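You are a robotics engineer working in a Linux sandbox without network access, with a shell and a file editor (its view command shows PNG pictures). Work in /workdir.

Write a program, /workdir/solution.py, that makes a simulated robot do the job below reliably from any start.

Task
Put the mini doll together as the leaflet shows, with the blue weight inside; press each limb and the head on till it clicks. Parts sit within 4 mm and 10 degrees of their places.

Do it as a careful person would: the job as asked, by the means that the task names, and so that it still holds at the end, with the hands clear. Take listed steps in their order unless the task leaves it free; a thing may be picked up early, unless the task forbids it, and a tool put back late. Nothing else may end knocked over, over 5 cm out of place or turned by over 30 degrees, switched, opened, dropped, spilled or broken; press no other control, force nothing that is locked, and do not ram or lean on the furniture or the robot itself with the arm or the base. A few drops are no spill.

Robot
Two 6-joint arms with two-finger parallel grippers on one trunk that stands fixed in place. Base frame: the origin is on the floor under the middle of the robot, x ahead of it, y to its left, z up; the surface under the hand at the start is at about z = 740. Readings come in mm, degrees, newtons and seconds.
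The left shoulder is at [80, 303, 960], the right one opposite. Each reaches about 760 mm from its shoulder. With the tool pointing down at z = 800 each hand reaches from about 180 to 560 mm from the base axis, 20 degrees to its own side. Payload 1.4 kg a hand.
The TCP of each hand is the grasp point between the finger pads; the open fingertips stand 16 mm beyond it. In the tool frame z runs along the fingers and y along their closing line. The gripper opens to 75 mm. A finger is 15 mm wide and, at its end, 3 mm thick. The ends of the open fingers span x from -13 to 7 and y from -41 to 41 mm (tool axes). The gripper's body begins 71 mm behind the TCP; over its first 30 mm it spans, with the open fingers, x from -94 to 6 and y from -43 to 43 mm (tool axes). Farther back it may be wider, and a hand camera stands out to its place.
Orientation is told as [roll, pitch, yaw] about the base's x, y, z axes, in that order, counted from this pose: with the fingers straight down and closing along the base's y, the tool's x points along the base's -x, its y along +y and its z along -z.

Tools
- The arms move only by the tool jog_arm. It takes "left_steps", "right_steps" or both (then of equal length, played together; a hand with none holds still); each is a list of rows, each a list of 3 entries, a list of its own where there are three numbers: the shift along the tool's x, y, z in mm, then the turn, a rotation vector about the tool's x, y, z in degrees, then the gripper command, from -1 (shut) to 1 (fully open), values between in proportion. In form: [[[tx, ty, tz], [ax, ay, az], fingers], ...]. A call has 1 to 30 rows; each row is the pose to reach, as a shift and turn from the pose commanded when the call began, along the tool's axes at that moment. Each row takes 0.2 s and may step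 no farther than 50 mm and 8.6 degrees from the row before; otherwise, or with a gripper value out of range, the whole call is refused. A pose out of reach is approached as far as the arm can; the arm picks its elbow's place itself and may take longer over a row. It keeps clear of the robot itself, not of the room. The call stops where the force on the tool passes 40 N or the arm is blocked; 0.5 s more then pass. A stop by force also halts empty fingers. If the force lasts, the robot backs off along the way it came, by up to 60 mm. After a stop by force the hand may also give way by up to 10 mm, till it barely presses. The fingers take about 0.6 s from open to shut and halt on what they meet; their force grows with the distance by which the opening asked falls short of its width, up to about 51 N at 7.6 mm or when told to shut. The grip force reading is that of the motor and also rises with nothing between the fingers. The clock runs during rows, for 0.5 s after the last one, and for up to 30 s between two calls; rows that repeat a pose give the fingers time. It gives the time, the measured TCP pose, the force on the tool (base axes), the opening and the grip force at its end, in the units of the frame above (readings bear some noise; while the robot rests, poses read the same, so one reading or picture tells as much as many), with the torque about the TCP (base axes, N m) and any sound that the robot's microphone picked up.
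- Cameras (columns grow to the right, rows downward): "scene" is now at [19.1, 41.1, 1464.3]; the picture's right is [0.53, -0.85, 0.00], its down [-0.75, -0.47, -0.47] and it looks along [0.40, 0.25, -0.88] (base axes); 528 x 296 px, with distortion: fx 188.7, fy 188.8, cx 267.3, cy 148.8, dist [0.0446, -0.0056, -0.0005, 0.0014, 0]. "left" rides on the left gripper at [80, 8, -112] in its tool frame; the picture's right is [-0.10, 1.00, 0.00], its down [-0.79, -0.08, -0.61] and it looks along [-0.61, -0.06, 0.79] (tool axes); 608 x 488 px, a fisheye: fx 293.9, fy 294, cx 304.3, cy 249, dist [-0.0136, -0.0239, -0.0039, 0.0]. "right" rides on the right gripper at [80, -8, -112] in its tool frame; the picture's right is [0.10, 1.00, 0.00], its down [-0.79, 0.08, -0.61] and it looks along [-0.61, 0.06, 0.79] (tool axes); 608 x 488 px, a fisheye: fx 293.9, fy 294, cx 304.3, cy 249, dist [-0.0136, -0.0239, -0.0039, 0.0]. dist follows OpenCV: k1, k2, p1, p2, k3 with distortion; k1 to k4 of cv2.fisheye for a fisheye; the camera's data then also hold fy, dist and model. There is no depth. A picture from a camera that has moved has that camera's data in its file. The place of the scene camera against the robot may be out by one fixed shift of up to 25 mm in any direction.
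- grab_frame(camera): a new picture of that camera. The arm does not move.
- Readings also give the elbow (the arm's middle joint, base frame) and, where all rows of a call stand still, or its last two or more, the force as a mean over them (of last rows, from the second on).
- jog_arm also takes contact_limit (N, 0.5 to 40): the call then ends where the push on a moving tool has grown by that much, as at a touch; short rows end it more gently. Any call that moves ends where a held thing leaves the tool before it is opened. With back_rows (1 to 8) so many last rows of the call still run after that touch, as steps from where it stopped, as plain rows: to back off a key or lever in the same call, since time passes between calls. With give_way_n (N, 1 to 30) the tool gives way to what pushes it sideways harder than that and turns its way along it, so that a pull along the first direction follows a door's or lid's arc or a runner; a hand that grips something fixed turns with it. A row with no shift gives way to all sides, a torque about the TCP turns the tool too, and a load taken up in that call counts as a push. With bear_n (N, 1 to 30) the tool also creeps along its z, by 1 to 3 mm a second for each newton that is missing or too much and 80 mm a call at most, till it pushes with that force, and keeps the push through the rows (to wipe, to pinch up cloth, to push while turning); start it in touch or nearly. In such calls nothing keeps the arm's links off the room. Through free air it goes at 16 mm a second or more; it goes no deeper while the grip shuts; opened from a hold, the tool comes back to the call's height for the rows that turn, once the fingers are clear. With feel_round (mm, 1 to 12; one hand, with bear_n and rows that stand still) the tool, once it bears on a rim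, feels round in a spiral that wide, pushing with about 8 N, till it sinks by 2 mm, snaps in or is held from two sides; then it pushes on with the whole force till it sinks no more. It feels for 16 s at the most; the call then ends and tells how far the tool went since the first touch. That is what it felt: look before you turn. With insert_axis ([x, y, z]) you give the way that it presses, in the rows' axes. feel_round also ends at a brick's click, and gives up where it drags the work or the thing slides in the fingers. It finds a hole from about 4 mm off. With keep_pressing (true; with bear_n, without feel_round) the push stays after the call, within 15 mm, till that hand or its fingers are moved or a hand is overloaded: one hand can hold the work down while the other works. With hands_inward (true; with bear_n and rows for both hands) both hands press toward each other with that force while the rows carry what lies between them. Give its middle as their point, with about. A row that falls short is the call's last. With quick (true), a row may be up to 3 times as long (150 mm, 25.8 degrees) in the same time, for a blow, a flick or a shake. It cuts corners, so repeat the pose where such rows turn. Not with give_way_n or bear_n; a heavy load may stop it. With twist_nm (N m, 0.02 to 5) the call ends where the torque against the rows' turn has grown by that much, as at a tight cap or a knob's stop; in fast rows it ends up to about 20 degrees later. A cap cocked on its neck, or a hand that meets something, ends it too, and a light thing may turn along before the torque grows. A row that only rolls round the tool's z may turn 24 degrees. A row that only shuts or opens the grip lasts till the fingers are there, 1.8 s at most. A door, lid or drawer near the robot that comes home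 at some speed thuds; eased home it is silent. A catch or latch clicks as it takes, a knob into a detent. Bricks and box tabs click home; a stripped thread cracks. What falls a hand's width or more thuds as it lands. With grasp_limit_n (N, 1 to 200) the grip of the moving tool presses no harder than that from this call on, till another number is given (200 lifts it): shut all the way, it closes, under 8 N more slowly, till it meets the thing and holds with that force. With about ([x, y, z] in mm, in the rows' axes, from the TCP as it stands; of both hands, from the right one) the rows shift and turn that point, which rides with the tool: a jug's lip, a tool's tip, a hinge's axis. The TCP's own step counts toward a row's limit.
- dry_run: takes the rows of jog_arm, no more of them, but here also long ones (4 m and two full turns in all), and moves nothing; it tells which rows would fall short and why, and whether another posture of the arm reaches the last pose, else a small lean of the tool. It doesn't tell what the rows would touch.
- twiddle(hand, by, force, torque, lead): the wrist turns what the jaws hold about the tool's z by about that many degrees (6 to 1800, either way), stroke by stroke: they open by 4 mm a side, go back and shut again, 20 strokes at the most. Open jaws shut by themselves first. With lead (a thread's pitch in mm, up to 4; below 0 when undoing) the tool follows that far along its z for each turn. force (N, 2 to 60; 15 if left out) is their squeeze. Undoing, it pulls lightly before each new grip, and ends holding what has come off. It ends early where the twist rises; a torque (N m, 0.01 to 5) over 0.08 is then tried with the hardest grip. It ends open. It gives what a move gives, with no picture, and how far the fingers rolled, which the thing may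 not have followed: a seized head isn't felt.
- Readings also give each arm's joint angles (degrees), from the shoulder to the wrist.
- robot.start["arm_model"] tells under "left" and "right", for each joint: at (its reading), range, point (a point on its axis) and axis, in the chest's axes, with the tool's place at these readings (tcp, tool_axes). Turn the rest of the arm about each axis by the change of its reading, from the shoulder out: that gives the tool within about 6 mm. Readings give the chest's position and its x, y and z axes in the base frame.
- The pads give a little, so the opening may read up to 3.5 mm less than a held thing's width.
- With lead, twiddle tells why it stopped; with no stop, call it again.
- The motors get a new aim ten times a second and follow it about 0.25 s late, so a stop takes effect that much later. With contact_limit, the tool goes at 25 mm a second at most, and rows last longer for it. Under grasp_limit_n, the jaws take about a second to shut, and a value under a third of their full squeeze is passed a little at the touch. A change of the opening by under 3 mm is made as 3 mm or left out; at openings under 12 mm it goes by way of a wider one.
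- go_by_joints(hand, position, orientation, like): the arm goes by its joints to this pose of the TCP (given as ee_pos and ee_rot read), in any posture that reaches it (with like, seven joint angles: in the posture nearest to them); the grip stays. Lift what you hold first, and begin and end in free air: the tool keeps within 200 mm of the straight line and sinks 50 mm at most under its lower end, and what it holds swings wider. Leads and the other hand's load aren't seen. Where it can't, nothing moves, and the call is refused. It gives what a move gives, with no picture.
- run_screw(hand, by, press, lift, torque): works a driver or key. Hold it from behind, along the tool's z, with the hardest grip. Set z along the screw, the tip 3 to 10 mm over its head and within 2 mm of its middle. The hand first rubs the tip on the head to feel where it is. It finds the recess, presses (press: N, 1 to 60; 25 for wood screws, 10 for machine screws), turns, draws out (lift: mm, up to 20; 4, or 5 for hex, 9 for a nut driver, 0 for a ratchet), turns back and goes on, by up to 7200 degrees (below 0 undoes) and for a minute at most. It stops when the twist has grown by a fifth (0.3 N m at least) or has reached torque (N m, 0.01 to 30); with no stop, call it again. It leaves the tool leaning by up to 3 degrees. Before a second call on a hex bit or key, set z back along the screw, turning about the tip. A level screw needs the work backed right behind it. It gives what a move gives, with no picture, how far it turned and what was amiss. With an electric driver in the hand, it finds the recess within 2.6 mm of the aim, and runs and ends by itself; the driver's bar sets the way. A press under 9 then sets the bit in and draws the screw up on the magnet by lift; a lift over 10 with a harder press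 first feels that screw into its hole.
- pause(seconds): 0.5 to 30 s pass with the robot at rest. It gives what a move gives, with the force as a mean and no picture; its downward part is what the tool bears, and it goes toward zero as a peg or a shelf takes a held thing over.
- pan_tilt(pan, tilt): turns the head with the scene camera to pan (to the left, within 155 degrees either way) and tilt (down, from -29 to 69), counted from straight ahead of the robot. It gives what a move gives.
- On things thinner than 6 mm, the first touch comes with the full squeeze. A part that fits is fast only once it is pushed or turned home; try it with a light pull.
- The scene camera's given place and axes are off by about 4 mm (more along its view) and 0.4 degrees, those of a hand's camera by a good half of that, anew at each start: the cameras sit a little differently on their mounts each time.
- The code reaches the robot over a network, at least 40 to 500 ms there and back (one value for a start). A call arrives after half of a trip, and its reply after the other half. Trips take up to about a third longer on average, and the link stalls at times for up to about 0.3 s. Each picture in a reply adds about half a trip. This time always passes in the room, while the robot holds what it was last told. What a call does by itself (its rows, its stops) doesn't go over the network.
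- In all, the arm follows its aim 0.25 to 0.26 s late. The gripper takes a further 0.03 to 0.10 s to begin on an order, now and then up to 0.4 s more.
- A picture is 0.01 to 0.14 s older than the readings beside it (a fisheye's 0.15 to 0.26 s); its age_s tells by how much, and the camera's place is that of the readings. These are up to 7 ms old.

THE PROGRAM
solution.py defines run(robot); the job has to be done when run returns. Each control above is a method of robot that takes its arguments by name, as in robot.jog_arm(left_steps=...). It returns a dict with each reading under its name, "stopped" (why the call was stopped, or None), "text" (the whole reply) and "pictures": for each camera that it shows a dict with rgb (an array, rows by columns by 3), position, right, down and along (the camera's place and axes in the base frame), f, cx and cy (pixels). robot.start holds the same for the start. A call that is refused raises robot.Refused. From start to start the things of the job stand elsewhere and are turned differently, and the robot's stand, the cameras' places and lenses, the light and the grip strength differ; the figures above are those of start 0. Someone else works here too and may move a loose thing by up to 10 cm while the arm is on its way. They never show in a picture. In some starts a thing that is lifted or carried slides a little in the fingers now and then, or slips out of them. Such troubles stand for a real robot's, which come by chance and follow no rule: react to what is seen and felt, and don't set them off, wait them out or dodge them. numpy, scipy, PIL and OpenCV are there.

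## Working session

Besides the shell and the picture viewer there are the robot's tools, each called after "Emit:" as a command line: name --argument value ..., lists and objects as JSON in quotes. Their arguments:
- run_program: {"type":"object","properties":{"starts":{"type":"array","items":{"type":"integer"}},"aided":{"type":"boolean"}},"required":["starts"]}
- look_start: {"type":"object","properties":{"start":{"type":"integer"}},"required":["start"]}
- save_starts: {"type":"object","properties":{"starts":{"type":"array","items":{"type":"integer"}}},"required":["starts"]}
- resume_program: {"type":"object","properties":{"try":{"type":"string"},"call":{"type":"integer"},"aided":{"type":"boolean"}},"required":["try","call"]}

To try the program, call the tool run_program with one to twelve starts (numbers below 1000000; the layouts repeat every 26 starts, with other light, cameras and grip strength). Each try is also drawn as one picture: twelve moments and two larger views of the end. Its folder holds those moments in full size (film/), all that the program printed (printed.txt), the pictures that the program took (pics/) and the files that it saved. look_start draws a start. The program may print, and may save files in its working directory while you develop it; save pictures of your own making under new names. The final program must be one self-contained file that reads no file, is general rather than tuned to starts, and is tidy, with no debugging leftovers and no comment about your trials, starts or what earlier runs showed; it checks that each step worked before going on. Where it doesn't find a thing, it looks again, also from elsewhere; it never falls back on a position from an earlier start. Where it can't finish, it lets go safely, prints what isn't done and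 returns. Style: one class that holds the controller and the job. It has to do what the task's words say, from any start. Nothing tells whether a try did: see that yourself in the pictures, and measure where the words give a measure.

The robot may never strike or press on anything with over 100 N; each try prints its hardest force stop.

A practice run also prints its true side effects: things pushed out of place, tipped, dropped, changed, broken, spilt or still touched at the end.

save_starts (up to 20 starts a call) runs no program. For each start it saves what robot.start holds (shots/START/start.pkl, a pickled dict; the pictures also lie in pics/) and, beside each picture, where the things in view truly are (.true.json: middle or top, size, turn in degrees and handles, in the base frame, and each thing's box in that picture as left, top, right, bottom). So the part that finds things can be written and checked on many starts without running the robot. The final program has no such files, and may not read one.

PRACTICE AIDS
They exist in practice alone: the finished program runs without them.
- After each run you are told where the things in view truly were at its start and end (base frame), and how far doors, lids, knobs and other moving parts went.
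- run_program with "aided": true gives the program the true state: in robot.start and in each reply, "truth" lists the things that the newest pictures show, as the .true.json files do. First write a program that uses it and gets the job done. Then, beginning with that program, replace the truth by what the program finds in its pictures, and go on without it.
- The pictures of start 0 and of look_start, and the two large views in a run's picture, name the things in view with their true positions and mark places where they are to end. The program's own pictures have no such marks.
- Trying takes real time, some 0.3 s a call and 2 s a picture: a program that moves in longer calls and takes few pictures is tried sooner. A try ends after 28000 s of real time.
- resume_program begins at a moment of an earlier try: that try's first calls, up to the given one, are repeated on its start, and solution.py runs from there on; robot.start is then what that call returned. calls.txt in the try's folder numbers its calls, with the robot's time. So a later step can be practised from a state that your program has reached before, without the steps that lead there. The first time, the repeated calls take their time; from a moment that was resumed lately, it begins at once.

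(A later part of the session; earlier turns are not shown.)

```bash
cd /workdir && cat src/d_plan.py src/k_core.py
```

```text
# ------------------------------------------------------ room, grasps and jobs

MAP_CORNER, MAP_CELL = np.array([-100.0, -900.0]), 10.0
MAP = np.dstack([np.moveaxis(np.indices((120, 180)), 0, 2) * MAP_CELL + MAP_CORNER, np.full((120, 180), TABLE)])
TALL = TABLE + 275      # whatever stands on the table and is no part is taken to reach so high


def map_room(shots, balls):
    """From pictures with their cameras' poses: distances to the edge of the bare table and to tall things."""
    votes = np.zeros((2,) + MAP.shape[:2])
    for camera, view in shots:
        points, things = apply(inverse(camera), MAP), moved_balls(inverse(camera), balls)
        uv = project(view, points)
        hidden = (norm(things[:, :3]) ** 2 - (unit(points) @ things[:, :3].T) ** 2 < (things[:, 3] + 10) ** 2).any(-1)
        hidden |= (box_gap(camera[:3, 3] + (MAP - camera[:3, 3]) * (1 - 110 / (camera[2, 3] - TABLE)), STAND) < 20)
        weight = in_picture(view, uv, 4) * ~hidden * (1 - sample(view.dark, uv)) * (400 / norm(points)) ** 3
        votes += weight * (np.array([sample(view.ground, uv), sample(view.green, uv)]) - 0.5)
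    under = (norm(MAP[..., None, :2] - balls[:, :2]) < balls[:, 3] + 25).any(-1)
    flat, bare = (ndimage.binary_closing((v > 0.02) | under, iterations=2) for v in votes)
    flat = ndimage.binary_opening(flat, iterations=2)
    top = np.zeros(flat.shape, np.uint8)
    if flat.any():
        cv2.fillConvexPoly(top, cv2.convexHull(np.argwhere(flat)[:, ::-1].astype(np.int32)), 1)
    tall = ndimage.binary_opening((top > 0) & ~flat & (votes[0] < 0), iterations=4)
    tall = ndimage.binary_dilation(tall, iterations=8, mask=~flat)
    tall[-1, -1] = True
    return Record(edge=ndimage.distance_transform_edt(bare) * MAP_CELL - 5, flat=flat,
                  tall=ndimage.distance_transform_edt(~tall) * MAP_CELL - 5)


def on_map(field, points):
    index = np.moveaxis((points[..., :2] - MAP_CORNER) / MAP_CELL, -1, 0)
    return ndimage.map_coordinates(field, index.reshape(2, -1), order=1, mode="nearest").reshape(index.shape[1:])


def box_gap(points, box):
    return norm(np.maximum(np.maximum(box[0] - points, points - box[1]), 0))


def ball_gaps(balls, others, from_above=False):
    """Least gap between each set of balls and each of the others; from above, also on the way down."""
    balls, others = balls.astype(np.float32), others.astype(np.float32)
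    x, y, z = (balls[..., k, None] - others[:, k] for k in range(3))
    z = np.maximum(z, 0) if from_above else z
    return (np.sqrt(x * x + y * y + z * z) - balls[..., 3:]).min(-2) - others[:, 3]


TILTS = np.arange(-32, 65, 8)
# For each kind: the opening, the point of the tool that takes it, how near the fingertips may come to
# the table, and lines through it that can be pinched (point, direction, whether it can be pressed on so).
HOLDS = {
    "torso": (OPEN, (-2, 0, 0), 3, [((0, 0, z), (0, 0, 1), True) for z in (44, 52, 60)]),
    "head": (OPEN, (0, 0, 6), 3, [((1, 0, 38), (0, 0, 1), True)]),
    "weight": (48, (1, 0, 9), 3, [((0, 0, 73), (0, 0, 1), True)]),
    "soother": (32, (2, 0, 10), 4.5, [((0, 0, 10), (0, 0, 1), True)]),
    "leg": (50, (1, 0, 9), 3, [((44, 0, -2.4), (1, 0, 0), True), ((51, 0, -3.2), (1, 0, 0), True)]),
    **{name + " arm": (42, (1, 0, 9), 3, [((12, 0, 0), (1, 0, 0), True), ((15, 0, 0), (1, 0, 0), True),
                                          ((33, -20 * s, 0.6), (0.25, -0.97 * s, 0), False)])
       for name, s in SIDE.items()}}


def grasps_of(kind, lying):
    """Tool poses, in its own frame, that take a part which lies so on the table; their tilts; which are firm."""
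    opening, pinch, floor, lines = HOLDS[kind]
    tools, tilts, firm = [], [], []
    for point, direction, is_firm in lines:
        direction = lying[:3, :3] @ direction
        if abs(direction[2]) < 0.7 and kind != "head":
            headings = azimuth(direction) + np.array([0, 180])
        elif kind == "torso":
            headings = azimuth(lying[:3, 1]) + np.add.outer([0, 180], [-12, 0, 12]).ravel()
        else:
            headings = azimuth(lying[:3, 0]) + np.arange(0, 360, 15)
        tools.append(tool_pose(apply(lying, point), TILTS[:, None], headings).reshape(-1, 4, 4) @ shift(-np.array(pinch)))
        tilts.append(np.repeat(TILTS, len(headings)))
        firm.append(np.full(len(tools[-1]), is_firm))
    tools = np.concatenate(tools)
    fingers = moved_balls(tools, hand_balls(opening)[:FINGERS])
    tools = raised(tools, np.maximum(TABLE + floor - (fingers[..., 2] - fingers[..., 3]).min(1), 0))
    return Record(tools=inverse(lying) @ tools, tilts=np.concatenate(tilts), firm=np.concatenate(firm))


def tilt_of(tools):
    """How far the fingers lean from straight down; above 0 where the camera is underneath."""
    return np.arctan2(-tools[..., 2, 0], -tools[..., 2, 2]) / RAD


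SPINS = turn(2, np.arange(0, 360, 15))
NECK = 95.3
MOUTH = shift(35.2, 0, 17.85) @ turn(1, 90)
ON_NECK = shift(0, 0, 90.0)


def list_jobs():
    """The leaflet's steps. Seats are in the torso's frame, and out is the way by which a part leaves its seat.

    Samples are typical tool poses and holds those of the hand that steadies the torso; tilts are the
    least and the best for the hand that brings the part.
    """
    def above(z):
        return tool_pose((0, 0, z), np.array([[8], [32]]), np.arange(0, 360, 60)).reshape(-1, 4, 4)

    def limb(kind, seat, side, rank, point, tilts):
        holds = tool_pose(np.array([(0, 0, z) for z in (44, 52, 60)])[:, None, None], np.array([[56], [60]]),
                          side * np.array([78, 84, 90, 102])).reshape(-1, 4, 4)
        return Record(kind=kind, rank=rank, seats=seat[None], out=seat[:3, 0], entry=7.1, tilts=tilts, holds=holds,
                      samples=seat @ tool_pose(point, np.array([44, 48]), 180))

    jobs = [Record(kind="weight", rank=0, seats=raised(SPINS, 14.4), out=UP, entry=81, tilts=(-20, 16), holds=None,
                   samples=above(125))]
    jobs += [limb("leg", HIP[s], s, 1, (53, 0, 5.5), (38, 56)) for s in (1, -1)]
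    jobs += [limb(name + " arm", SHOULDER[s], s, 2, (20, 0, 7), (42, 50)) for name, s in SIDE.items()]
    jobs += [Record(kind="head", rank=3, seats=ON_NECK[None], out=UP, entry=6, tilts=(-20, 16), holds=None,
                    samples=above(135)),
             Record(kind="soother", rank=4, seats=ON_NECK @ MOUTH @ SPINS, out=np.array([1.0, 0, 0]), entry=0,
                    tilts=(-90, 60), holds=None, samples=tool_pose((52, 0, 114), 66, np.array([160, 180, 200])))]
    return jobs


# ------------------------------------------------------------------- the job

KINDS = ("torso", "head", "weight", "leg", "leg", "left arm", "right arm", "soother")
STATES = 36 + 6 * len(KINDS)
SLACK = np.array([1.3] * 3 + [0.35] * 3)       # what joint offsets leave unexplained of a hand's pose
HOVER = 85                  # height from which a hand comes down on its work
RELEASE = 18                # the weight is let go so far above its seat
MOVE_COST = {"leg": 2.5, "torso": 1.5}      # against 1 for moving any other part
SURVEY = [(210, 510, 10, 55), (340, 300, 8, 0), (340, 90, 14, -25), (450, 60, 28, -20), (460, 300, 20, 0)]
SCATTER = np.array([0.08, 0.15, 0.25, 0.25, 0.12, 0.1])    # of a joint's rest after a small move
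JOINT_SETS = [np.flatnonzero(k >> np.arange(6) & 1) for k in range(1, 64)]


class Setback(Exception):
    """A step did not go as planned and has to be planned anew."""


class DollMaker:
    """Keeps one Kalman estimate of the arms' errors and the parts' poses, and works by it."""

    def __init__(self, robot):
        self.robot = robot
        self.models = build_models()
        self.covariance = np.zeros((STATES, STATES))
        self.parts = [Record(kind=kind, model=self.models[kind], slot=slice(36 + 6 * i, 42 + 6 * i), pose=None,
                             parent=None, fit=None, last_seen=None, told_from=np.inf, index=i) for i, kind in enumerate(KINDS)]
        self.torso, self.head, self.weight = self.parts[:3]
        self.soother = self.parts[-1]
        self.hands = [Record(name=name, slot=slice(18 * i, 18 * i + 18), q=None, offsets=np.zeros(6),
                             slack=np.eye(4), asked=OPEN, bias=np.zeros(6), band=DEAD_BAND.copy(),
                             table=None, adrift=True, parked=False, index=i) for i, name in enumerate(SIDE)]
        self.jobs, self.shots, self.site, self.depth = list_jobs(), [], None, 0
        self.random = np.random.default_rng(0)
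        self.room = map_room([], np.zeros((0, 4)))
        self.note(robot.start)
        for hand in self.hands:
            hand.command = forward(hand.name, hand.q)
            hand.mount = inverse(hand.command) @ camera_pose(robot.start["pictures"][hand.name])
            self.covariance[hand.slot, hand.slot] = np.diag(
                np.r_[[1.4] * 3, [2.8] * 3, SLACK, [1.6] * 3, [0.25] * 3] ** 2)

    def other(self, hand):
        return self.hands[1 - hand.index]

    def held(self, hand):
        return next((part for part in self.parts if part.parent is hand), None)

    # -------------------------------------------------------------- estimate

    def note(self, reply):
        """Takes in the readings of a reply; the farther an arm went, the less is known of its slack."""
        for hand in self.hands:
            if hand.name + "_ee_pos" not in reply:
                continue
            roll, pitch, yaw = reply[hand.name + "_ee_rot"]
            q = backward(hand.name, shift(reply[hand.name + "_ee_pos"])
                         @ turn(2, yaw) @ turn(1, pitch) @ turn(0, roll) @ DOWN)
            if hand.q is not None:
                kept = np.exp(-norm(q - hand.q) / 120)
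                k = np.arange(6, 12) + hand.slot.start
                hand.slack = pose_of(kept * twist_of(hand.slack))
                self.covariance[k] *= kept
                self.covariance[:, k] *= kept
                self.covariance[k, k] += (1 - kept ** 2) * SLACK ** 2
            hand.q = q
            hand.opening = reply[hand.name + "_grip_width"]
            hand.force = np.array(reply[hand.name + "_contact_force"])
        return reply

    def locate(self, thing, camera=False):
        """Pose of a hand, its camera or a part, and how it moves with the estimate."""
        if thing is None:
            return np.eye(4), np.zeros((6, STATES))
        if hasattr(thing, "kind"):
            pose, moves = self.locate(thing.parent)
            pose = pose @ thing.pose
            moves[:, thing.slot] += adjoint(pose)
            return pose, moves
        tool, moves = self.where(thing), np.zeros((6, STATES))
        pose = tool @ thing.mount if camera else tool
        moves[:, thing.slot] = np.hstack([joint_twists(thing.name, thing.q + thing.offsets),
                                          adjoint(tool), adjoint(pose) * camera])
        return pose, moves

    def where(self, thing):
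        if thing is None:
            return np.eye(4)
        if hasattr(thing, "kind"):
            return self.where(thing.parent) @ thing.pose
        return forward(thing.name, thing.q + thing.offsets) @ thing.slack

    def update(self, moves, information, gradient):
        """Kalman step for a measure that depends on the estimate by moves; gives the measure's change."""
        cross = self.covariance @ moves.T
        gain = cross @ np.linalg.inv(np.eye(len(moves)) + information @ moves @ cross)
        step = -gain @ gradient
        self.covariance -= gain @ information @ cross.T
        self.covariance = (self.covariance + self.covariance.T) / 2
        for hand in self.hands:
            offsets, slack, mount = step[hand.slot].reshape(3, 6)
            hand.offsets = hand.offsets + offsets
            hand.slack, hand.mount = hand.slack @ pose_of(slack), hand.mount @ pose_of(mount)
        for part in self.known():
            part.pose = part.pose @ pose_of(step[part.slot])
        return moves @ step

    def root(self, part):
        """The part on which this one sits, if any, that sits on no other."""
        return self.root(part.parent) if part.parent in self.parts else part

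    def family(self, part):
        """The part and all that sits on it."""
        return [part] + [rider for p in self.parts if p.parent is part for rider in self.family(p)]

    def within(self, part, base):
        return np.eye(4) if part is base else self.within(part.parent, base) @ part.pose

    def known(self):
        return [part for part in self.parts if self.root(part).pose is not None]

    def whole_model(self, part):
        """The part's model with the looks and the bulk of all that sits on it."""
        members = [(p.model, self.within(p, part)) for p in self.family(part) if p is part or p is not self.weight]
        whole = Record(**vars(part.model))
        whole.cloud = np.vstack([apply(pose, m.cloud) for m, pose in members])
        whole.cloud_normal = np.vstack([m.cloud_normal @ pose[:3, :3].T for m, pose in members])
        whole.cloud_colour = np.concatenate([m.cloud_colour for m, _ in members])
        whole.hull = np.vstack([apply(pose, m.hull) for m, pose in members])
        whole.balls = np.vstack([moved_balls(pose, m.balls) for m, pose in members])
        return whole

    def forget(self, part):
        part.last_seen, part.parent, part.pose = apply(self.where(part), part.model.middle), None, None

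    def loosen(self, part, mm, degrees):
        """The part may have moved by about so much (numbers or triples in its own axes)."""
        lever = adjoint(shift(part.model.middle))
        spread = np.r_[np.broadcast_to(mm, 3), np.broadcast_to(degrees, 3)]
        self.covariance[part.slot, part.slot] += lever @ np.diag(spread ** 2.0) @ lever.T

    def assume(self, part, parent, pose, mm, degrees):
        """Starts the estimate of a part anew."""
        part.parent, part.pose = parent, pose
        self.covariance[part.slot] = self.covariance[:, part.slot] = 0
        self.loosen(part, mm, degrees)

    def hand_over(self, part, parent):
        """From now on the part rides with this hand or part, or with none."""
        (pose, moves), (base, base_moves) = self.locate(part), self.locate(parent)
        change = np.eye(STATES)
        change[part.slot] = adjoint(inverse(pose)) @ (moves - base_moves)
        self.covariance = change @ self.covariance @ change.T
        part.parent, part.pose = parent, inverse(base) @ pose

    def put_on_table(self, part):
        """Tells the estimate that the part rests on the table: in its usual way, or else on its lowest point."""
        for _ in range(2):
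            pose, moves = self.locate(part)
            foot = pose @ inverse(REST[part.kind])
            spread = np.array([0.4, *[3.0 if part.kind[-3:] in ("leg", "arm") else 0.4] * 2])
            if foot[2, 2] < np.cos(22 * RAD):
                hull = apply(pose, self.whole_model(part).hull)
                foot, spread = shift(hull[hull[:, 2].argmin()]), np.array([1, np.inf, np.inf])
            misfit = np.array([foot[2, 3] - TABLE, -foot[1, 2] / RAD, foot[0, 2] / RAD])
< truncated lines 286-296 >
...]))
        view.hand = hand
        return view

    def camera(self, hand):
        return self.where(hand) @ hand.mount

    def surroundings(self, view, part):
        """The other parts and the hands in the frame of this view's camera, and what rides with the part."""
        to_camera = inverse(self.camera(view.hand))
        family = self.family(part)
        return Record(parts=[(p.model, to_camera @ self.where(p)) for p in self.known() if p not in family],
                      riders=[(p.model, self.within(p, part)) for p in family[1:]],
                      hulls=[planes @ inverse(to_camera @ self.where(hand)) for hand in self.hands
                             for planes in hand_hulls(hand.opening)])

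    def expectation(self, view, part):
        """Pose of the part in the camera frame; how its twist about its middle moves with the estimate, and spreads."""
        (camera, camera_moves), (pose, moves) = self.locate(view.hand, camera=True), self.locate(part)
        pose = inverse(camera) @ pose
        middle = apply(pose, part.model.middle)
        moves = adjoint(inverse(camera @ shift(middle))) @ (moves - camera_moves)
        spread = moves @ self.covariance @ moves.T + np.diag([0.3] * 3 + [0.5] * 3) ** 2
        turning = np.trace(spread[3:, 3:]) * (0.6 * part.model.radius * RAD) ** 2
        return Record(pose=pose, middle=middle, moves=moves, spread=spread,
                      wobble=np.sqrt(np.trace(spread[:3, :3]) + turning))

    def match(self, view, part, expected, tries):
        """Best fit of the part around where it is expected; several starts where that is unsure."""
        reach = np.clip(1.5 * expected.wobble * FOCAL / norm(expected.middle), 5, 30)
        reaches = [r for r in (30, 20, 13, 8, 5, 3, 2, 2) if r <= reach]
        around = self.surroundings(view, part)
        random = np.random.default_rng(0)
        best = None
        for k in range(max(tries, int(reach / 5))):
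            start = about(expected.middle, random.multivariate_normal(np.zeros(6), expected.spread) * (k > 0))
            fit = fit_part(view, part.model, expected.pose, expected.spread, around, start @ expected.pose, reaches)
            fit.merit = fit.match * min(1, fit.shown / 40) - 0.004 * fit.oddness
            if best is None or fit.merit > best.merit:
                best = fit
            if best.match > 0.8 and best.shown > 50 and best.oddness < 20:
                break
        best.good = best.match > 0.48 and best.matched > 25 and best.oddness < 45
        return best

    def absorb(self, view, part, fit):
        """Updates the estimate with a fit, allowing for what is wrong in models and lenses."""
        expected = self.expectation(view, part)
        middle = apply(fit.pose, part.model.middle)
        doubt = np.diag([0.1] * 3 + [0.3] * 3) ** 2
        doubt[:3, :3] += 0.004 ** 2 * np.outer(middle, middle)
        damping = np.linalg.inv(np.eye(6) + fit.information @ doubt)
        information, away = damping @ fit.information, twist_about(middle, expected.pose @ inverse(fit.pose))
        away += self.update(expected.moves, information, damping @ fit.gradient + information @ away)
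        part.pose = inverse(self.where(part.parent)) @ self.camera(view.hand) @ about(middle, away) @ fit.pose

    def bare(self, view, part, expected):
        """Whether the picture shows the table where the part should be."""
        points = apply(expected.pose, part.model.cloud[:200])
        uv = project(view, points)
        shows = in_picture(view, uv) & (cast_on_hulls(self.surroundings(view, part).hulls, unit(points)) > norm(points))
        return expected.wobble < 8 and (shows * sample(view.ground, uv)).mean() > 0.6

    def track(self, view, wanted, wobble):
        """Refines the known parts in the picture, nearest first; forgets a loose one that has left its place."""
        eye = self.camera(view.hand)[:3, 3]
        for part in sorted(self.known(), key=lambda p: norm(self.where(p)[:3, 3] - eye) / p.model.radius):
            expected, needed = self.expectation(view, part), part in wanted
            shows = norm(expected.middle) < 520 and in_picture(view, project(view, expected.middle), 10)
            if part.fit is None and (needed or shows) and (part.parent or expected.wobble < wobble):
                part.fit = self.match(view, part, expected, 3 if needed else 1)
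                if part.fit.good:
                    self.absorb(view, part, part.fit)
                elif part.parent is None and self.bare(view, part, expected):
                    self.forget(part)

    def recognise(self, view, patch, colour, any_way):
        """Kind and fit of the part that a patch shows best."""
        camera, best = self.camera(view.hand), Record(merit=0.0)
        for kind in {part.kind for part in self.parts if part.parent is None and part.model.colour == colour}:
            part = next(part for part in self.parts if part.kind == kind and part.parent is None)
            around, model = self.surroundings(view, part), self.whole_model(part)
            around.parts = []
            ways = ways_to_lie(kind, model, any_way and part.pose is None)
            fit = identify(view, camera, model, ways, patch, around, 4 if any_way or part.index < 2 else 1)
            fit.kind, fit.good = kind, True
            best = fit if fit.merit > best.merit else best
        return best

    def discover(self, view, any_way):
        """Tells what the patches are that no well-known part explains."""
        sought = []
        for part in self.parts:
            if part.parent is None and part.pose is None:
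                sought.append(part)
            elif part.parent is None:
                expected = self.expectation(view, part)
                doubtful = not part.fit.good if part.fit else expected.wobble >= 12
                if part in (self.torso, self.head) and part.fit and part.told_from > 250:
                    doubtful |= norm(expected.middle) < 1.1 * part.told_from
                if doubtful and in_picture(view, project(view, expected.middle), 10):
                    sought.append(part)
        if not sought:
            return
        taken = np.zeros(view.ground.shape, np.uint8)
        for part in self.known():
            if self.root(part) not in sought:
                points = apply(self.expectation(view, part).pose, part.model.cloud[:1200])
                for uv, depth in zip(project(view, points).astype(int).tolist(), norm(points)):
                    cv2.circle(taken, uv, int(1.5 + 500 / depth), 1, -1)
        fits = [self.recognise(view, patch, colour, any_way) for colour in {part.model.colour for part in sought}
                for patch in patches(view, colour, taken > 0)]
        for fit in sorted([fit for fit in fits if fit.merit > 0.76], key=lambda f: (f.kind == "leg", -f.merit)):
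            choices = [(self.misfit(view, part, fit), part.index) for part in sought if part.kind == fit.kind]
            if choices and min(choices)[0] < np.inf:
                part = self.parts[min(choices)[1]]
                sought.remove(part)
                self.accept(view, part, fit, anew=min(choices)[0] >= 30)

    def misfit(self, view, part, fit):
        """How ill a newly seen thing fits the part: under 30 it is the part at its place."""
        if part.pose is None:
            return 1000.0
        expected = self.expectation(view, part)
        if part.kind in ROUND:
            fit.pose = fit.pose @ turn(2, azimuth((inverse(fit.pose) @ expected.pose)[:3, 0]))
        away = twist_about(expected.middle, fit.pose @ inverse(expected.pose))
        spread = expected.spread + np.diag([2.0] * 3 + [5.0] * 3) ** 2
        spread[:3, :3] += 0.04 ** 2 * np.outer(expected.middle, expected.middle)
        odd = away @ np.linalg.solve(spread, away)
        if odd < 30:
            return odd
        if norm(away[:3]) > 140 or (part.fit and part.fit.good and part.fit.match > fit.match):
            return np.inf
        return 30 + norm(away[:3]) * (1 + 30 * (part.kind == "leg"))

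    def accept(self, view, part, fit, anew):
        """Takes a recognised thing into the estimate."""
        if anew:
            self.assume(part, None, self.camera(view.hand) @ fit.pose, 60, 5 if part.kind in ROUND else 25)
        if anew or not (part.fit and part.fit.good):
            self.absorb(view, part, fit)
        if anew:
            self.put_on_table(part)
        distance = norm(apply(fit.pose, part.model.middle))
        part.fit, part.told_from = fit, distance if anew else min(distance, part.told_from)

    def look(self, hand, *wanted, any_way=False):
        """Takes a picture and takes in every part in it; tells whether the wanted parts were seen."""
        view = hand.view = self.snapshot(hand)
        for part in self.parts:
            part.fit = None
        self.track(view, wanted, 12)
        self.discover(view, any_way)
        self.track(view, wanted, np.inf)
        return all(part.fit and part.fit.good for part in wanted)

    # ---------------------------------------------------------------- moving

    def joints_for(self, hand, tool):
        """The readings at which the tool truly has this pose."""
        return backward(hand.name, tool @ inverse(hand.slack)) - hand.offsets

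    def play(self, plans, **options):
        """Commands rows of joint angles, given as (hand, rows); False where the robot stopped by itself."""
        count = max(len(rows) for _, rows in plans)
        paths = [np.clip(np.vstack([backward(hand.name, hand.command), rows] + [rows[-1:]] * (count - len(rows))),
                         JOINT_LOW + 0.5, JOINT_HIGH - 0.5) for hand, rows in plans]
        while True:
            poses = [forward(hand.name, path) for (hand, _), path in zip(plans, paths)]
            steps = np.array([[twist_of(m) for m in inverse(p[:-1]) @ p[1:]] for p in poses])
            long = np.flatnonzero(((norm(steps[..., :3]) > 46) | (norm(steps[..., 3:]) > 8)).any(0))
            if not len(long):
                break
            paths = [np.insert(path, long + 1, (path[long] + path[long + 1]) / 2, 0) for path in paths]
        self.sounds = ""
        for first in range(1, len(paths[0]), 30):
            steps = {}
            for (hand, _), path in zip(plans, poses):
                twists = [twist_of(m) for m in inverse(hand.command) @ path[first:first + 30]]
                steps[hand.name + "_steps"] = [[t[:3].tolist(), t[3:].tolist(), float(2 * hand.asked / OPEN - 1)]
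                                               for t in twists]
                hand.command = path[first:first + 30][-1]
            reply = self.note(self.robot.jog_arm(**steps, **options))
            self.sounds += reply["text"]
            if reply["stopped"] or "out of reach" in reply["text"]:
                for hand, _ in plans:
                    hand.command, hand.adrift = forward(hand.name, hand.q), True
                return False
        return True

    def follow(self, hand, path, learn=True, extra=0.0):
        """Moves along a path of readings, leading each joint by its friction; in free air, learns the lag."""
        moving = np.diff(np.vstack([hand.q, path]), axis=0)
        way = np.where(np.abs(moving) > 0.01, np.sign(moving), 0)
        band = hand.band + [0, 0.5 * abs(np.sin(path[-1, 1] * RAD)), 0, 0, 0, 0]
        rows = path + hand.bias + way * (band + extra)
        done = self.play([(hand, np.vstack([rows, rows[-1:], rows[-1:]]))])
        if done and learn:
            short = np.clip(path[-1] - hand.q, -0.5, 0.5) * np.abs(way[-1])
            hand.bias = np.clip(hand.bias + 0.15 * short, -0.6, 0.6)
            hand.band = np.clip(hand.band + 0.08 * way[-1] * short, 0.1, 1.0)
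        return done

    def slide(self, hand, *goals, step=12.0, learn=True):
        """Moves the tool in straight lines through these poses."""
        poses = [self.where(hand)]
        for goal in goals:
            way = twist_of(inverse(poses[-1]) @ goal)
            poses += list(between(poses[-1], goal, int(max(norm(way[:3]), 3 * norm(way[3:])) / step) + 1))
        return self.follow(hand, self.joints_for(hand, np.array(poses[1:])), learn)

    def settle(self, hand, goal, within, point=(0, 0, 0), loose=None, tries=14):
        """Nudges the tool till this point of it is within so much of the goal, less strictly along loose."""
        weights = np.diag([1, 1, 1, 0.35, 0.35, 0.35])
        if loose is not None:
            weights[:3, :3] -= 0.6 * np.outer(loose, loose)
        extra, last = np.zeros(6), np.zeros(6)
        for _ in range(tries):
            tool = self.where(hand)
            centre = apply(tool, point)
            miss = weights @ twist_about(centre, goal @ inverse(tool))
            if norm(miss) < within:
                return True
            moves = weights @ adjoint(shift(-centre)) @ joint_twists(hand.name, hand.q + hand.offsets)
            scatter = (norm(moves.T) * SCATTER) ** 2
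            best = np.inf
            for used in JOINT_SETS:
                trial = np.zeros(6)
                trial[used] = np.linalg.lstsq(moves[:, used], miss, rcond=1e-3)[0]
                cost = norm(miss - moves @ trial) ** 2 + 0.25 * scatter[used].sum()
                if cost < best:
                    best, step = cost, trial
            before, extra = hand.q, extra * (step * last > 0)
            if not self.follow(hand, before + step * np.array([[0.3], [0.7], [1]]), False, extra - 0.1):
                break
            last = step
            extra = np.clip(extra + np.sign(step) * (before + step - hand.q), -0.2, 0.6)
        return False

    def anchor(self, hand, q):
        """Goes to these readings by joints, which also makes the commanded pose known exactly."""
        tool = forward(hand.name, q)
        r = tool @ DOWN
        angles = np.array([np.arctan2(r[2, 1], r[2, 2]), -np.arcsin(r[2, 0]), np.arctan2(r[1, 0], r[0, 0])]) / RAD
        self.note(self.robot.go_by_joints(hand=hand.name, position=tool[:3, 3].tolist(),
                                          orientation=angles.tolist(), like=np.insert(q, 2, 0).tolist()))
        hand.command, hand.bias, hand.adrift = tool, np.zeros(6), False

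    def set_grip(self, hand, opening, **options):
        hand.asked = opening
        return self.play([(hand, np.array([backward(hand.name, hand.command)] * 4))], **options)

    def strain(self, hand, force, point):
        """By how much the command has to lead the joints for the soft arm to put this force on a point."""
        moves = adjoint(shift(-point)) @ joint_twists(hand.name, hand.q + hand.offsets)
        return moves[:3].T @ force / RAD / 1000 / STIFFNESS

    def slacken(self, hand, share):
        """A change of load shifts the play in the joints, which the readings don't show."""
        k = np.arange(6, 12) + hand.slot.start
        self.covariance[k, k] += (share * SLACK) ** 2
```

```bash
cd /workdir && sed -n 160,185p src/k_core.py; cat src/l_room.py src/m_plan.py
```

```text
            pose, moves = self.locate(part)
            foot = pose @ inverse(REST[part.kind])
            spread = np.array([0.4, *[3.0 if part.kind[-3:] in ("leg", "arm") else 0.4] * 2])
            if foot[2, 2] < np.cos(22 * RAD):
                hull = apply(pose, self.whole_model(part).hull)
                foot, spread = shift(hull[hull[:, 2].argmin()]), np.array([1, np.inf, np.inf])
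            misfit = np.array([foot[2, 3] - TABLE, -foot[1, 2] / RAD, foot[0, 2] / RAD])
            information = np.diag(1 / spread ** 2)
            self.update((adjoint(shift(-foot[:3, 3])) @ moves)[2:5], information, information @ misfit)

    # --------------------------------------------------------------- looking

    def snapshot(self, hand):
        picture = self.note(self.robot.grab_frame(camera=hand.name))["pictures"][hand.name]
        colour = table_colour(picture["rgb"])
        if colour is not None:
            hand.table = colour if hand.table is None else 0.6 * hand.table + 0.4 * colour
        view = make_view(picture, hand.table if hand.table is not None else np.array([100, 120, 100.0]))
        view.hand = hand
        return view

    def camera(self, hand):
        return self.where(hand) @ hand.mount

    def surroundings(self, view, part):
        """The other parts and the hands in the frame of this view's camera, and what rides with the part."""

    # ------------------------------------------------------- keeping clear

    def refresh_map(self):
        """Draws the room anew from the survey's pictures, with what is known of the arms by now."""
        shots = [(forward(hand.name, q + hand.offsets) @ hand.mount, view) for hand, q, view, _ in self.shots]
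        balls = [moved_balls(pose, part.model.balls) for part, pose in self.shots[-1][3]]
        self.room = map_room(shots, np.vstack(balls + [np.zeros((0, 4))]))

    def body(self, hand, tools, opening):
        """Balls of the hand and its arm at these tool poses."""
        q = self.joints_for(hand, tools) + hand.offsets
        return np.concatenate([moved_balls(tools, hand_balls(opening)), arm_balls(hand.name, q)], -2)

    def gaps(self, balls, absent=()):
        """For sets of balls, a hand's first: what is left beyond safe margins to the room, and the gap to each part."""
        centres, radii = balls[..., :3], balls[..., 3]
        index = np.arange(balls.shape[-2])
        table = centres[..., 2] - radii - TABLE - np.select([index < FINGERS, index < HAND], [1, 4], -np.inf)
        tall = np.maximum(on_map(self.room.tall, centres), centres[..., 2] - TALL) - radii - 10
        mounts = np.hypot(centres[..., 0] - 60, np.abs(centres[..., 1]) - 300) - 70 - radii
        stand = np.minimum(box_gap(centres, STAND) - radii - 6, np.where(centres[..., 2] < 1000, mounts, np.inf))
        room = np.minimum(np.minimum(table, tall), np.where(radii < 40, stand, np.inf)).min(-1)
        parts = np.full(room.shape + (len(self.parts),), np.inf)
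        for part in self.known():
            if part not in absent:
                parts[..., part.index] = ball_gaps(balls, moved_balls(self.where(part), part.model.balls), True).min(-1)
        return room, parts

    def assess(self, hand, tools, opening, close=(), absent=(), margin=3):
        """Cost of having the hand at these poses, infinite where it can't be there, and which parts are in its way.

        The hand is meant to come near the close parts; the absent ones will be gone by then.
        """
        shape, tools = tools.shape[:-2], tools.reshape(-1, 4, 4)
        cost, blocked = np.full(len(tools), np.inf), np.zeros((len(tools), len(self.parts)), bool)
        spare = joint_margin(self.joints_for(hand, tools))
        usable = np.flatnonzero(spare > margin)
        usable = usable[joint_margin(self.joints_for(hand, raised(tools[usable], HOVER))) > 2]
        near = np.isin(np.arange(len(self.parts)), [part.index for part in close])
        for k in np.array_split(usable, len(usable) // 500 + 1):
            room, parts = self.gaps(self.body(hand, tools[k], opening), absent)
            blocked[k] = (parts < 7) & ~near
            tight = np.clip(1 - parts / np.where(near, 6, 22), 0, 1) * ~blocked[k]
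            cost[k] = 0.5 * np.clip(1 - spare[k] / 22, 0, 1) ** 2 + 0.4 * (tight ** 2).sum(1)
            cost[k[(room < 0) | (parts[:, near] < 1).any(1)]] = np.inf
        return cost.reshape(shape), blocked.reshape(shape + (len(self.parts),))

    def clearance(self, hand, path):
        """Least gap at each step of a path of readings, for the arm and what it holds."""
        tools, load, other = forward(hand.name, path + hand.offsets) @ hand.slack, self.held(hand), self.other(hand)
        balls, floor = self.body(hand, tools, hand.opening if load else hand.asked), np.full(len(path), np.inf)
        if load:
            model = self.whole_model(load)
            balls = np.concatenate([balls, moved_balls(tools @ load.pose, model.balls)], 1)
            floor = apply(tools @ load.pose, model.hull)[..., 2].min(1) - TABLE
        room, parts = self.gaps(balls, self.family(load) if load else ())
        arms = ball_gaps(balls, self.body(other, self.where(other), other.opening)).min(1) - 10
        return np.min([room, floor, arms, parts.min(1)], 0)

    def route(self, hand, goal):
        """A path of readings to the goal: up, across by joints, perhaps by way of the arm's own side, and down."""
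        start, best = self.where(hand), (-np.inf, None)
        ends = self.clearance(hand, self.joints_for(hand, np.array([start, goal])))
        home = self.joints_for(hand, self.home(hand))
        for via in ([], [home]):
            for level in max(start[2, 3], goal[2, 3]) + np.array([-300, -60, 0, 30, 60, 100, 150, 210]):
                rises = []
                for pose in (start, goal):
                    rise = self.joints_for(hand, raised(pose, np.arange(0, max(level - pose[2, 3], 0) + 15, 15)))
                    rises.append(rise[:max(1, np.cumprod(joint_margin(rise) > 1).sum())])
                corners = [rises[0][-1], *via, rises[1][-1]]
                across = np.vstack([np.linspace(a, b, int(np.abs(b - a).max() / 2) + 2)
                                    for a, b in zip(corners, corners[1:])])
                path = np.vstack([rises[0], across, rises[1][::-1]])
                gone, left = (norm(forward(hand.name, path + hand.offsets)[:, :3, 3] - pose[:3, 3])
                              for pose in (start, goal))
                needed = np.minimum(22, np.minimum(ends[0] - 4 + 0.2 * gone, ends[1] - 4 + 0.2 * left))
                spare = (self.clearance(hand, path) - needed).min()
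                path = np.vstack([rises[0][2::2], across[::3], across[-1:], rises[1][::2][::-1]])
                if spare > 0:
                    return path
                best = max(best, (spare, path), key=lambda choice: choice[0])
        if best[0] < -10:
            raise Setback("no free way for the %s hand" % hand.name)
        return best[1]

    def travel(self, hand, goal):
        hand.parked = False
        self.check(hand, self.follow(hand, self.route(hand, goal)))

    def check(self, hand, done):
        """After a move: has the hand kept what it held, and did it get there?"""
        load = self.held(hand)
        if load and hand.opening < 3:
            self.forget(load)
            raise Setback("the %s slipped out" % load.kind)
        if not done:
            raise Setback("the %s hand was stopped" % hand.name)

    def home(self, hand):
        side = SIDE[hand.name]
        return tool_pose((300, 390 * side, 1030), 8, 20 * side)

    def park(self, hand):
        if not hand.parked:
            self.travel(hand, self.home(hand))
            if hand.adrift:
                self.anchor(hand, hand.q)
            hand.parked = True

    def viewpoint(self, hand, point, distance, slope, avoid=None, opposite=None):
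        """Cost and pose of the best free view of a point, from so far off and so many degrees from above.

        It keeps away from the balls to avoid, and looks across the line of sight that is given as opposite.
        """
        leans, headings = np.arange(-24, 65, 8), np.arange(0, 360, 10)
        offs = np.array([(80 - d * np.sin(a * RAD), y * d, d * np.cos(a * RAD) - 112)
                         for d in distance * np.array([1, 1.3, 1.8]) for a in (0, 14) for y in (-0.4, 0, 0.4)])
        tools = (tool_pose(point, leans[:, None], headings).reshape(-1, 1, 4, 4) @ shift(-offs)).reshape(-1, 4, 4)
        spare = joint_margin(self.joints_for(hand, tools))
        tools = tools[spare > 5]
        sight = point - (tools @ hand.mount)[:, :3, 3]
        cost = ((np.arccos(-unit(sight)[:, 2]) / RAD - slope) / 30) ** 2 + 1.5 * (norm(sight) / distance - 1)
        cost += 0.3 * np.abs(apply(inverse(tools), point)[:, 1]) / distance + np.clip(1 - spare[spare > 5] / 20, 0, 1)
        if opposite is not None:
            cost += 2 * (unit(sight[:, :2]) @ unit(opposite[:2])) ** 2
        for k in np.array_split(np.argsort(cost), len(cost) // 200 + 1):
            balls = self.body(hand, tools[k], OPEN)
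            room, parts = self.gaps(balls)
            free = (room > 8) & (parts.min(1) > 22)
            if avoid is not None:
                rays = point - sight[k, None] * np.linspace(0.25, 0.9, 12)[:, None]
                free &= ball_gaps(balls, avoid, True).min(1) > 35
                free &= ball_gaps(np.dstack([rays, np.full(rays.shape[:2], 12)]), avoid).min(1) > 0
            if free.any():
                return cost[k][free][0], tools[k][free][0]
        return np.inf, None

    # ---------------------------------------------------------------- finding

    def missing(self):
        return [part for part in self.parts if part.parent is None and part.pose is None]

    def survey(self):
        """Looks over the table from high up with both hands, and maps it."""
        for hand in self.hands:
            self.anchor(hand, hand.q)
            self.check(hand, self.slide(hand, raised(self.where(hand), max(1000 - self.where(hand)[2, 3], 1)), step=30))
        for hand in sorted(self.hands, key=lambda h: SIDE[h.name] * self.where(h)[1, 3]):
            self.park(hand)
        for hand in self.hands:
            side = SIDE[hand.name]
            for x, y, tilt, heading in SURVEY:
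                self.travel(hand, tool_pose((x, y * side, 1030), tilt, heading * side))
                self.look(hand)
                self.shots.append((hand, hand.q, hand.view, []))
            self.park(hand)
        self.shots[-1][3].extend((part, self.where(part)) for part in self.known())
        self.refresh_map()

    def search(self, *wanted):
        """Looks down on one spot of the table after another till these parts are found."""
        spots = MAP[4::16, 4::16][self.room.flat[4::16, 4::16]]
        spots = spots[np.minimum(*(norm(spots[:, :2] - (60, y)) for y in (300, -300))) < 760]
        for slope, any_way in ((15, False), (35, True)):
            lost = [part for part in wanted if part.pose is None]
            hints = [part.last_seen * (1, 1, 0) + (0, 0, TABLE) for part in lost if part.last_seen is not None]
            centre = np.mean(hints or [self.where(p)[:3, 3] for p in self.known()] or [(450, 0, TABLE)], 0)
            for spot in hints + sorted(spots, key=lambda s: norm(s - centre))[:6 if hints and not any_way else 16]:
                views = [self.viewpoint(hand, spot, 290, slope) + (hand,) for hand in self.hands]
                _, tool, hand = min(views, key=lambda view: view[0] + 0.3 * view[2].parked)
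                if tool is not None:
                    self.park(self.other(hand))
                    hand.asked = OPEN
                    self.travel(hand, tool)
                    self.look(hand, any_way=any_way or bool(hints))
                if all(part.pose is not None for part in wanted):
                    return True
        return False

    # --------------------------------------------------------------- planning

    def loose(self):
        return [part for part in self.known() if part.parent is None and part is not self.torso]

    def bother(self, blocked):
        """What it costs to clear these parts away."""
        return blocked @ [MOVE_COST.get(part.kind, 1.0) if part.parent is None else 20.0 for part in self.parts]

    def gone_by(self, job):
        """The parts that no longer lie about when the job is done."""
        earlier = {other.kind for other in self.jobs if other.rank < job.rank}
        return [part for part in self.loose() if part.kind in earlier or part.kind == job.kind != "leg"]

    def rate_sites(self, sites):
        """For poses of the doll: what the remaining jobs cost there, and the tool poses that they need."""
        doll = self.family(self.torso)
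        total, in_way = np.zeros(len(sites)), np.zeros((len(sites), len(self.parts)), bool)
        legs, lanes, rows = [], [], np.arange(len(sites))
        for job in self.jobs:
            absent, ways = doll + self.gone_by(job), []
            for hand in self.hands:
                roles = [(hand, job.samples, HOLDS[job.kind][0])]
                if job.holds is not None:
                    roles.append((self.other(hand), job.holds[[17, 18, 22]], OPEN))
                way = Record(cost=0, blocked=False, tools=[])
                for worker, tools, opening in roles:
                    tools = sites[:, None] @ tools
                    cost, blocked = self.assess(worker, tools, opening, absent=absent, margin=8)
                    k = (cost + self.bother(blocked)).argmin(1)
                    way.cost, way.blocked = way.cost + cost[rows, k], way.blocked | blocked[rows, k]
                    way.tools.append(tools[rows, k])
                ways.append(way)
            first = np.less(*(way.cost + self.bother(way.blocked) for way in ways))[:, None]
            cost = np.where(first[:, 0], ways[0].cost, ways[1].cost)
            blocked = np.where(first, ways[0].blocked, ways[1].blocked)
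            lanes += [np.where(first[..., None], *tools) for tools in zip(*(way.tools for way in ways))]
            total += np.minimum(cost, 6 if job.rank <= max(1, self.jobs[0].rank) else 2.5)
            if job.kind == "leg":
                legs.append(blocked[:, 3:5].sum(1))
                blocked[:, 3:5] = False
            in_way |= blocked
        if len(legs) == 2:
            total += MOVE_COST["leg"] * (np.minimum(*legs) > 1)
        return total + self.bother(in_way), np.stack(lanes, 1)

    def stations(self, part, poses, keep_free=None):
        """Cost of having the part lie at these poses; infinite off the bare table, or too near other things."""
        balls = moved_balls(poses, self.whole_model(part).balls)
        others = [moved_balls(self.where(p), p.model.balls) for p in self.known() if p not in self.family(part)]
        gap = ball_gaps(balls * (1, 1, 0, 1), np.vstack(others + [(0, 0, 0, 0)]) * (1, 1, 0, 1)).min(1)
        edge = (on_map(self.room.edge, balls) - balls[..., 3]).min(1)
        cost = 0.4 * np.clip(1 - gap / 50, 0, 1) + 0.4 * np.clip(1 - edge / 60, 0, 1)
        cost[(gap < 18) | (edge < 22)] = np.inf
        if keep_free is not None:
            k = np.flatnonzero(cost < np.inf)
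            cost[k[ball_gaps(balls[k] * (1, 1, -1, 1), keep_free * (1, 1, -1, 1), True).min(1) < 16]] += 3
        return cost

    def picks(self, part):
        """The ways to take the part where it lies: for each hand and grasp the cost and what is in the way."""
        pose = self.where(part)
        grasps = grasps_of(part.kind, pose)
        rated = [self.assess(hand, pose @ grasps.tools, HOLDS[part.kind][0], self.family(part)) for hand in self.hands]
        grasps.cost, grasps.blocked = (np.array(x) for x in zip(*rated))
        grasps.cost += 0.3 * ((grasps.tilts - 24) / 40) ** 2 + 0.1 * ~grasps.firm
        return grasps

    def uses(self, job, part, grasps):
        """The ways to bring the part to its seat by these grasps: for each hand and grasp, cost, seat and hindrances."""
        doll, site = self.family(self.torso), self.where(self.torso)
        tools = site @ shift(job.out * (RELEASE if part is self.weight else 0)) @ job.seats @ grasps.tools[:, None]
        liking = 0.5 * ((tilt_of(tools) - job.tilts[1]) / 24) ** 2 + 0.5 * tools[..., 2, 1] ** 2
        fit = grasps.firm[:, None] & (tilt_of(tools) > job.tilts[0])
        absent = [part] + self.gone_by(job)
        result = Record(cost=[], blocked=[], seat=[])
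        for hand in self.hands:
            cost, blocked = np.full(fit.shape, np.inf), np.zeros(fit.shape + (len(self.parts),), bool)
            both = np.array([tools[fit], shift(site[:3, :3] @ job.out * 20) @ tools[fit]])
            rated = self.assess(hand, both, HOLDS[job.kind][0], doll, absent, 6)
            cost[fit], blocked[fit] = rated[0].max(0) + liking[fit], rated[1].any(0)
            if job.holds is not None:
                holding, in_way = self.assess(self.other(hand), site @ job.holds, OPEN, doll, absent, 6)
                k = (holding + self.bother(in_way)).argmin()
                cost, blocked = cost + holding[k], blocked | in_way[k]
            rows, seat = np.arange(len(cost)), (cost + self.bother(blocked)).argmin(1)
            for column, values in zip(vars(result).values(), (cost[rows, seat], blocked[rows, seat], seat)):
                column.append(values)
        return Record(**{name: np.array(column) for name, column in vars(result).items()})

    def best_grasps(self, cost, count):
        """Hands and indices of the cheapest grasps, shuffled a little for variety."""
        order = np.argsort(cost + 0.5 * self.random.random(cost.shape), None)[:count]
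        return [(self.hands[h], k) for h, k in zip(*np.unravel_index(order, cost.shape)) if cost[h, k] < np.inf]

    def reachable(self, part, poses, grasps, cost, count):
        """For poses of the part: the least cost of one of these grasps there, and its number among those given back."""
        choices = self.best_grasps(cost, count)
        table = np.full((len(poses), max(len(choices), 1)), np.inf)
        for column, (hand, k) in enumerate(choices):
            there, blocked = self.assess(hand, poses @ grasps.tools[k], HOLDS[part.kind][0], absent=self.family(part))
            table[:, column] = cost[hand.index, k] + there + 2 * self.bother(blocked)
        return table.min(1), table.argmin(1), choices

    def move(self, part, poses, cost, worth=np.inf):
        """Moves the part to the best of these poses that one grasp allows, or first clears the way for that.

        Does nothing, and tells so, where that would cost more than it is worth.
        """
        grasps = self.picks(part)
        order = np.argsort(cost)[:900]
        poses, cost = poses[order][cost[order] < np.inf], cost[order][cost[order] < np.inf]
        carry, column, choices = self.reachable(part, poses, grasps, grasps.cost + 2 * self.bother(grasps.blocked), 70)
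        total = cost + carry + norm(poses[:, :3, 3] - self.where(part)[:3, 3]) / 1500
        if not (total < worth).any():
            return False
        station, (hand, k) = poses[total.argmin()], choices[column[total.argmin()]]
        lanes = np.array([self.where(part), station]) @ grasps.tools[k]
        in_way = self.assess(hand, lanes, HOLDS[part.kind][0], absent=self.family(part))[1].any(0)
        if in_way.any():
            balls = moved_balls(lanes, hand_balls(OPEN)).reshape(-1, 4)
            self.clear_away(self.parts[in_way.argmax()], np.vstack([balls, moved_balls(station, part.model.balls)]))
        else:
            self.pick(hand, part, grasps.tools[k])
            self.put_down(hand, part, station)
        return True

    def places(self, part, count):
        """Poses at which the part could lie in its usual way within reach, drawn by chance."""
        cells = MAP[(self.room.edge > 30) & (MAP[..., 0] < 680) & (np.abs(MAP[..., 1]) < 480)]
        cells = cells[self.random.integers(len(cells), size=count)] + self.random.uniform(-5, 5, (count, 3)) * (1, 1, 0)
        return shift(cells) @ turn(2, self.random.uniform(0, 360, count)) @ REST[part.kind]

    def restage(self, part, keep_free=None, weight=1.0):
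        """Lays the part where it can be taken as its job needs, or at least nearer to that."""
        poses = self.places(part, 2500)
        cost = self.stations(part, poses, keep_free)
        poses, cost = poses[cost < np.inf], cost[cost < np.inf]
        grasps = grasps_of(part.kind, raised(REST[part.kind], TABLE))
        uses = np.min([self.uses(job, part, grasps).cost for job in self.jobs if job.kind == part.kind], 0)
        later = self.reachable(part, poses, grasps, uses - min(uses.min(), 9), 8)[0]
        middling = norm(poses[:, :2, 3] - (420, 0)) / 200
        if not self.move(part, poses, cost + np.minimum(weight * later, weight * 2 + middling)):
            raise Setback("no way to move the %s" % part.kind)

    def clear_away(self, part, keep_free):
        """Moves a part out of these balls, and out of the way of the jobs to come."""
        self.depth += 1
        if self.depth > 4 or part.parent is not None:
            raise Setback("the %s is in the way" % part.kind)
        if part is self.torso:
            return self.place_doll(keep_free)
        site = self.where(self.torso) if self.site is None else self.site
        lanes = moved_balls(self.rate_sites(site[None])[1][0], hand_balls(OPEN)[::2]).reshape(-1, 4)
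        self.restage(part, np.vstack([keep_free, lanes, moved_balls(site, self.footprint())]), 0.5)

    def footprint(self):
        """Balls of the whole doll in the torso's frame."""
        return np.vstack([self.whole_model(self.torso).balls]
                         + [moved_balls(job.seats[0], self.models[job.kind].balls) for job in self.jobs])

    def place_doll(self, keep_free=None):
        """Moves the doll if the remaining jobs are much easier elsewhere; tells whether it did anything."""
        def cost_of(sites):
            feet = moved_balls(sites, self.footprint())
            edge = (on_map(self.room.edge, feet) - feet[..., 3]).min(1)
            crowd = self.gaps(feet, self.family(self.torso) + [self.weight])[1] < 6
            return self.rate_sites(sites)[0] + np.clip((15 - edge) / 10, 0, 5) + 0.5 * crowd.sum(1)

        here = self.where(self.torso)
        staying = cost_of(here[None])[0] if keep_free is None and here[2, 2] > 0.95 else np.inf
        if staying < MOVE_COST["torso"] + 1:
            return False
        sites = self.places(self.torso, 7000)
        sites = sites[joint_margin(backward("left", tool_pose(sites[:, :3, 3] + 100 * UP, 50, -20))) > 0]
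        sites = sites[joint_margin(backward("right", tool_pose(sites[:, :3, 3] + 100 * UP, 50, 20))) > 0]
        cost = self.stations(self.torso, sites, keep_free)
        sites, cost = sites[cost < np.inf][:1500], cost[cost < np.inf][:1500]
        cost += cost_of(sites)
        self.site = sites[cost.argmin()]
        moved = self.move(self.torso, sites, np.minimum(cost, cost.min() + MOVE_COST["torso"] + 0.1 * cost),
                          staying - MOVE_COST["torso"])
        self.site = None
        return moved

    def prepare(self):
        """The next job with its part, hand, grasp and seat; or None after a move that makes one easier."""
        self.depth = 0
        self.refresh_map()
        if self.place_doll():
            return None
        best = Record(cost=np.inf)
        for job in self.jobs:
            for part in self.loose():
                if job.rank > self.jobs[0].rank or part.kind != job.kind:
                    continue
                picks = self.picks(part)
                usual = grasps_of(part.kind, raised(REST[part.kind], TABLE))
                for direct, grasps in ((True, picks), (False, usual)):
                    uses = self.uses(job, part, grasps)
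                    blocked = uses.blocked | (picks.blocked if direct else False)
                    cost = uses.cost + self.bother(blocked) + (
                        picks.cost if direct else MOVE_COST.get(part.kind, 1.0) + 0.7)
                    h, k = np.unravel_index(cost.argmin(), cost.shape)
                    if cost[h, k] < best.cost:
                        best = Record(cost=cost[h, k], job=job, part=part, hand=self.hands[h], direct=direct,
                                      grasp=grasps.tools[k], seat=job.seats[uses.seat[h, k]], blocked=blocked[h, k])
        if best.cost == np.inf:
            if not self.place_doll(moved_balls(self.where(self.torso), self.torso.model.balls)):
                raise Setback("no way to fit the %s" % self.jobs[0].kind)
        elif best.blocked.any():
            lanes = np.array([self.where(self.torso) @ best.seat] + [self.where(best.part)] * best.direct) @ best.grasp
            self.clear_away(self.parts[best.blocked.argmax()], moved_balls(lanes, hand_balls(OPEN)).reshape(-1, 4))
        elif not best.direct:
            self.restage(best.part)
        else:
            return best
        return None
```

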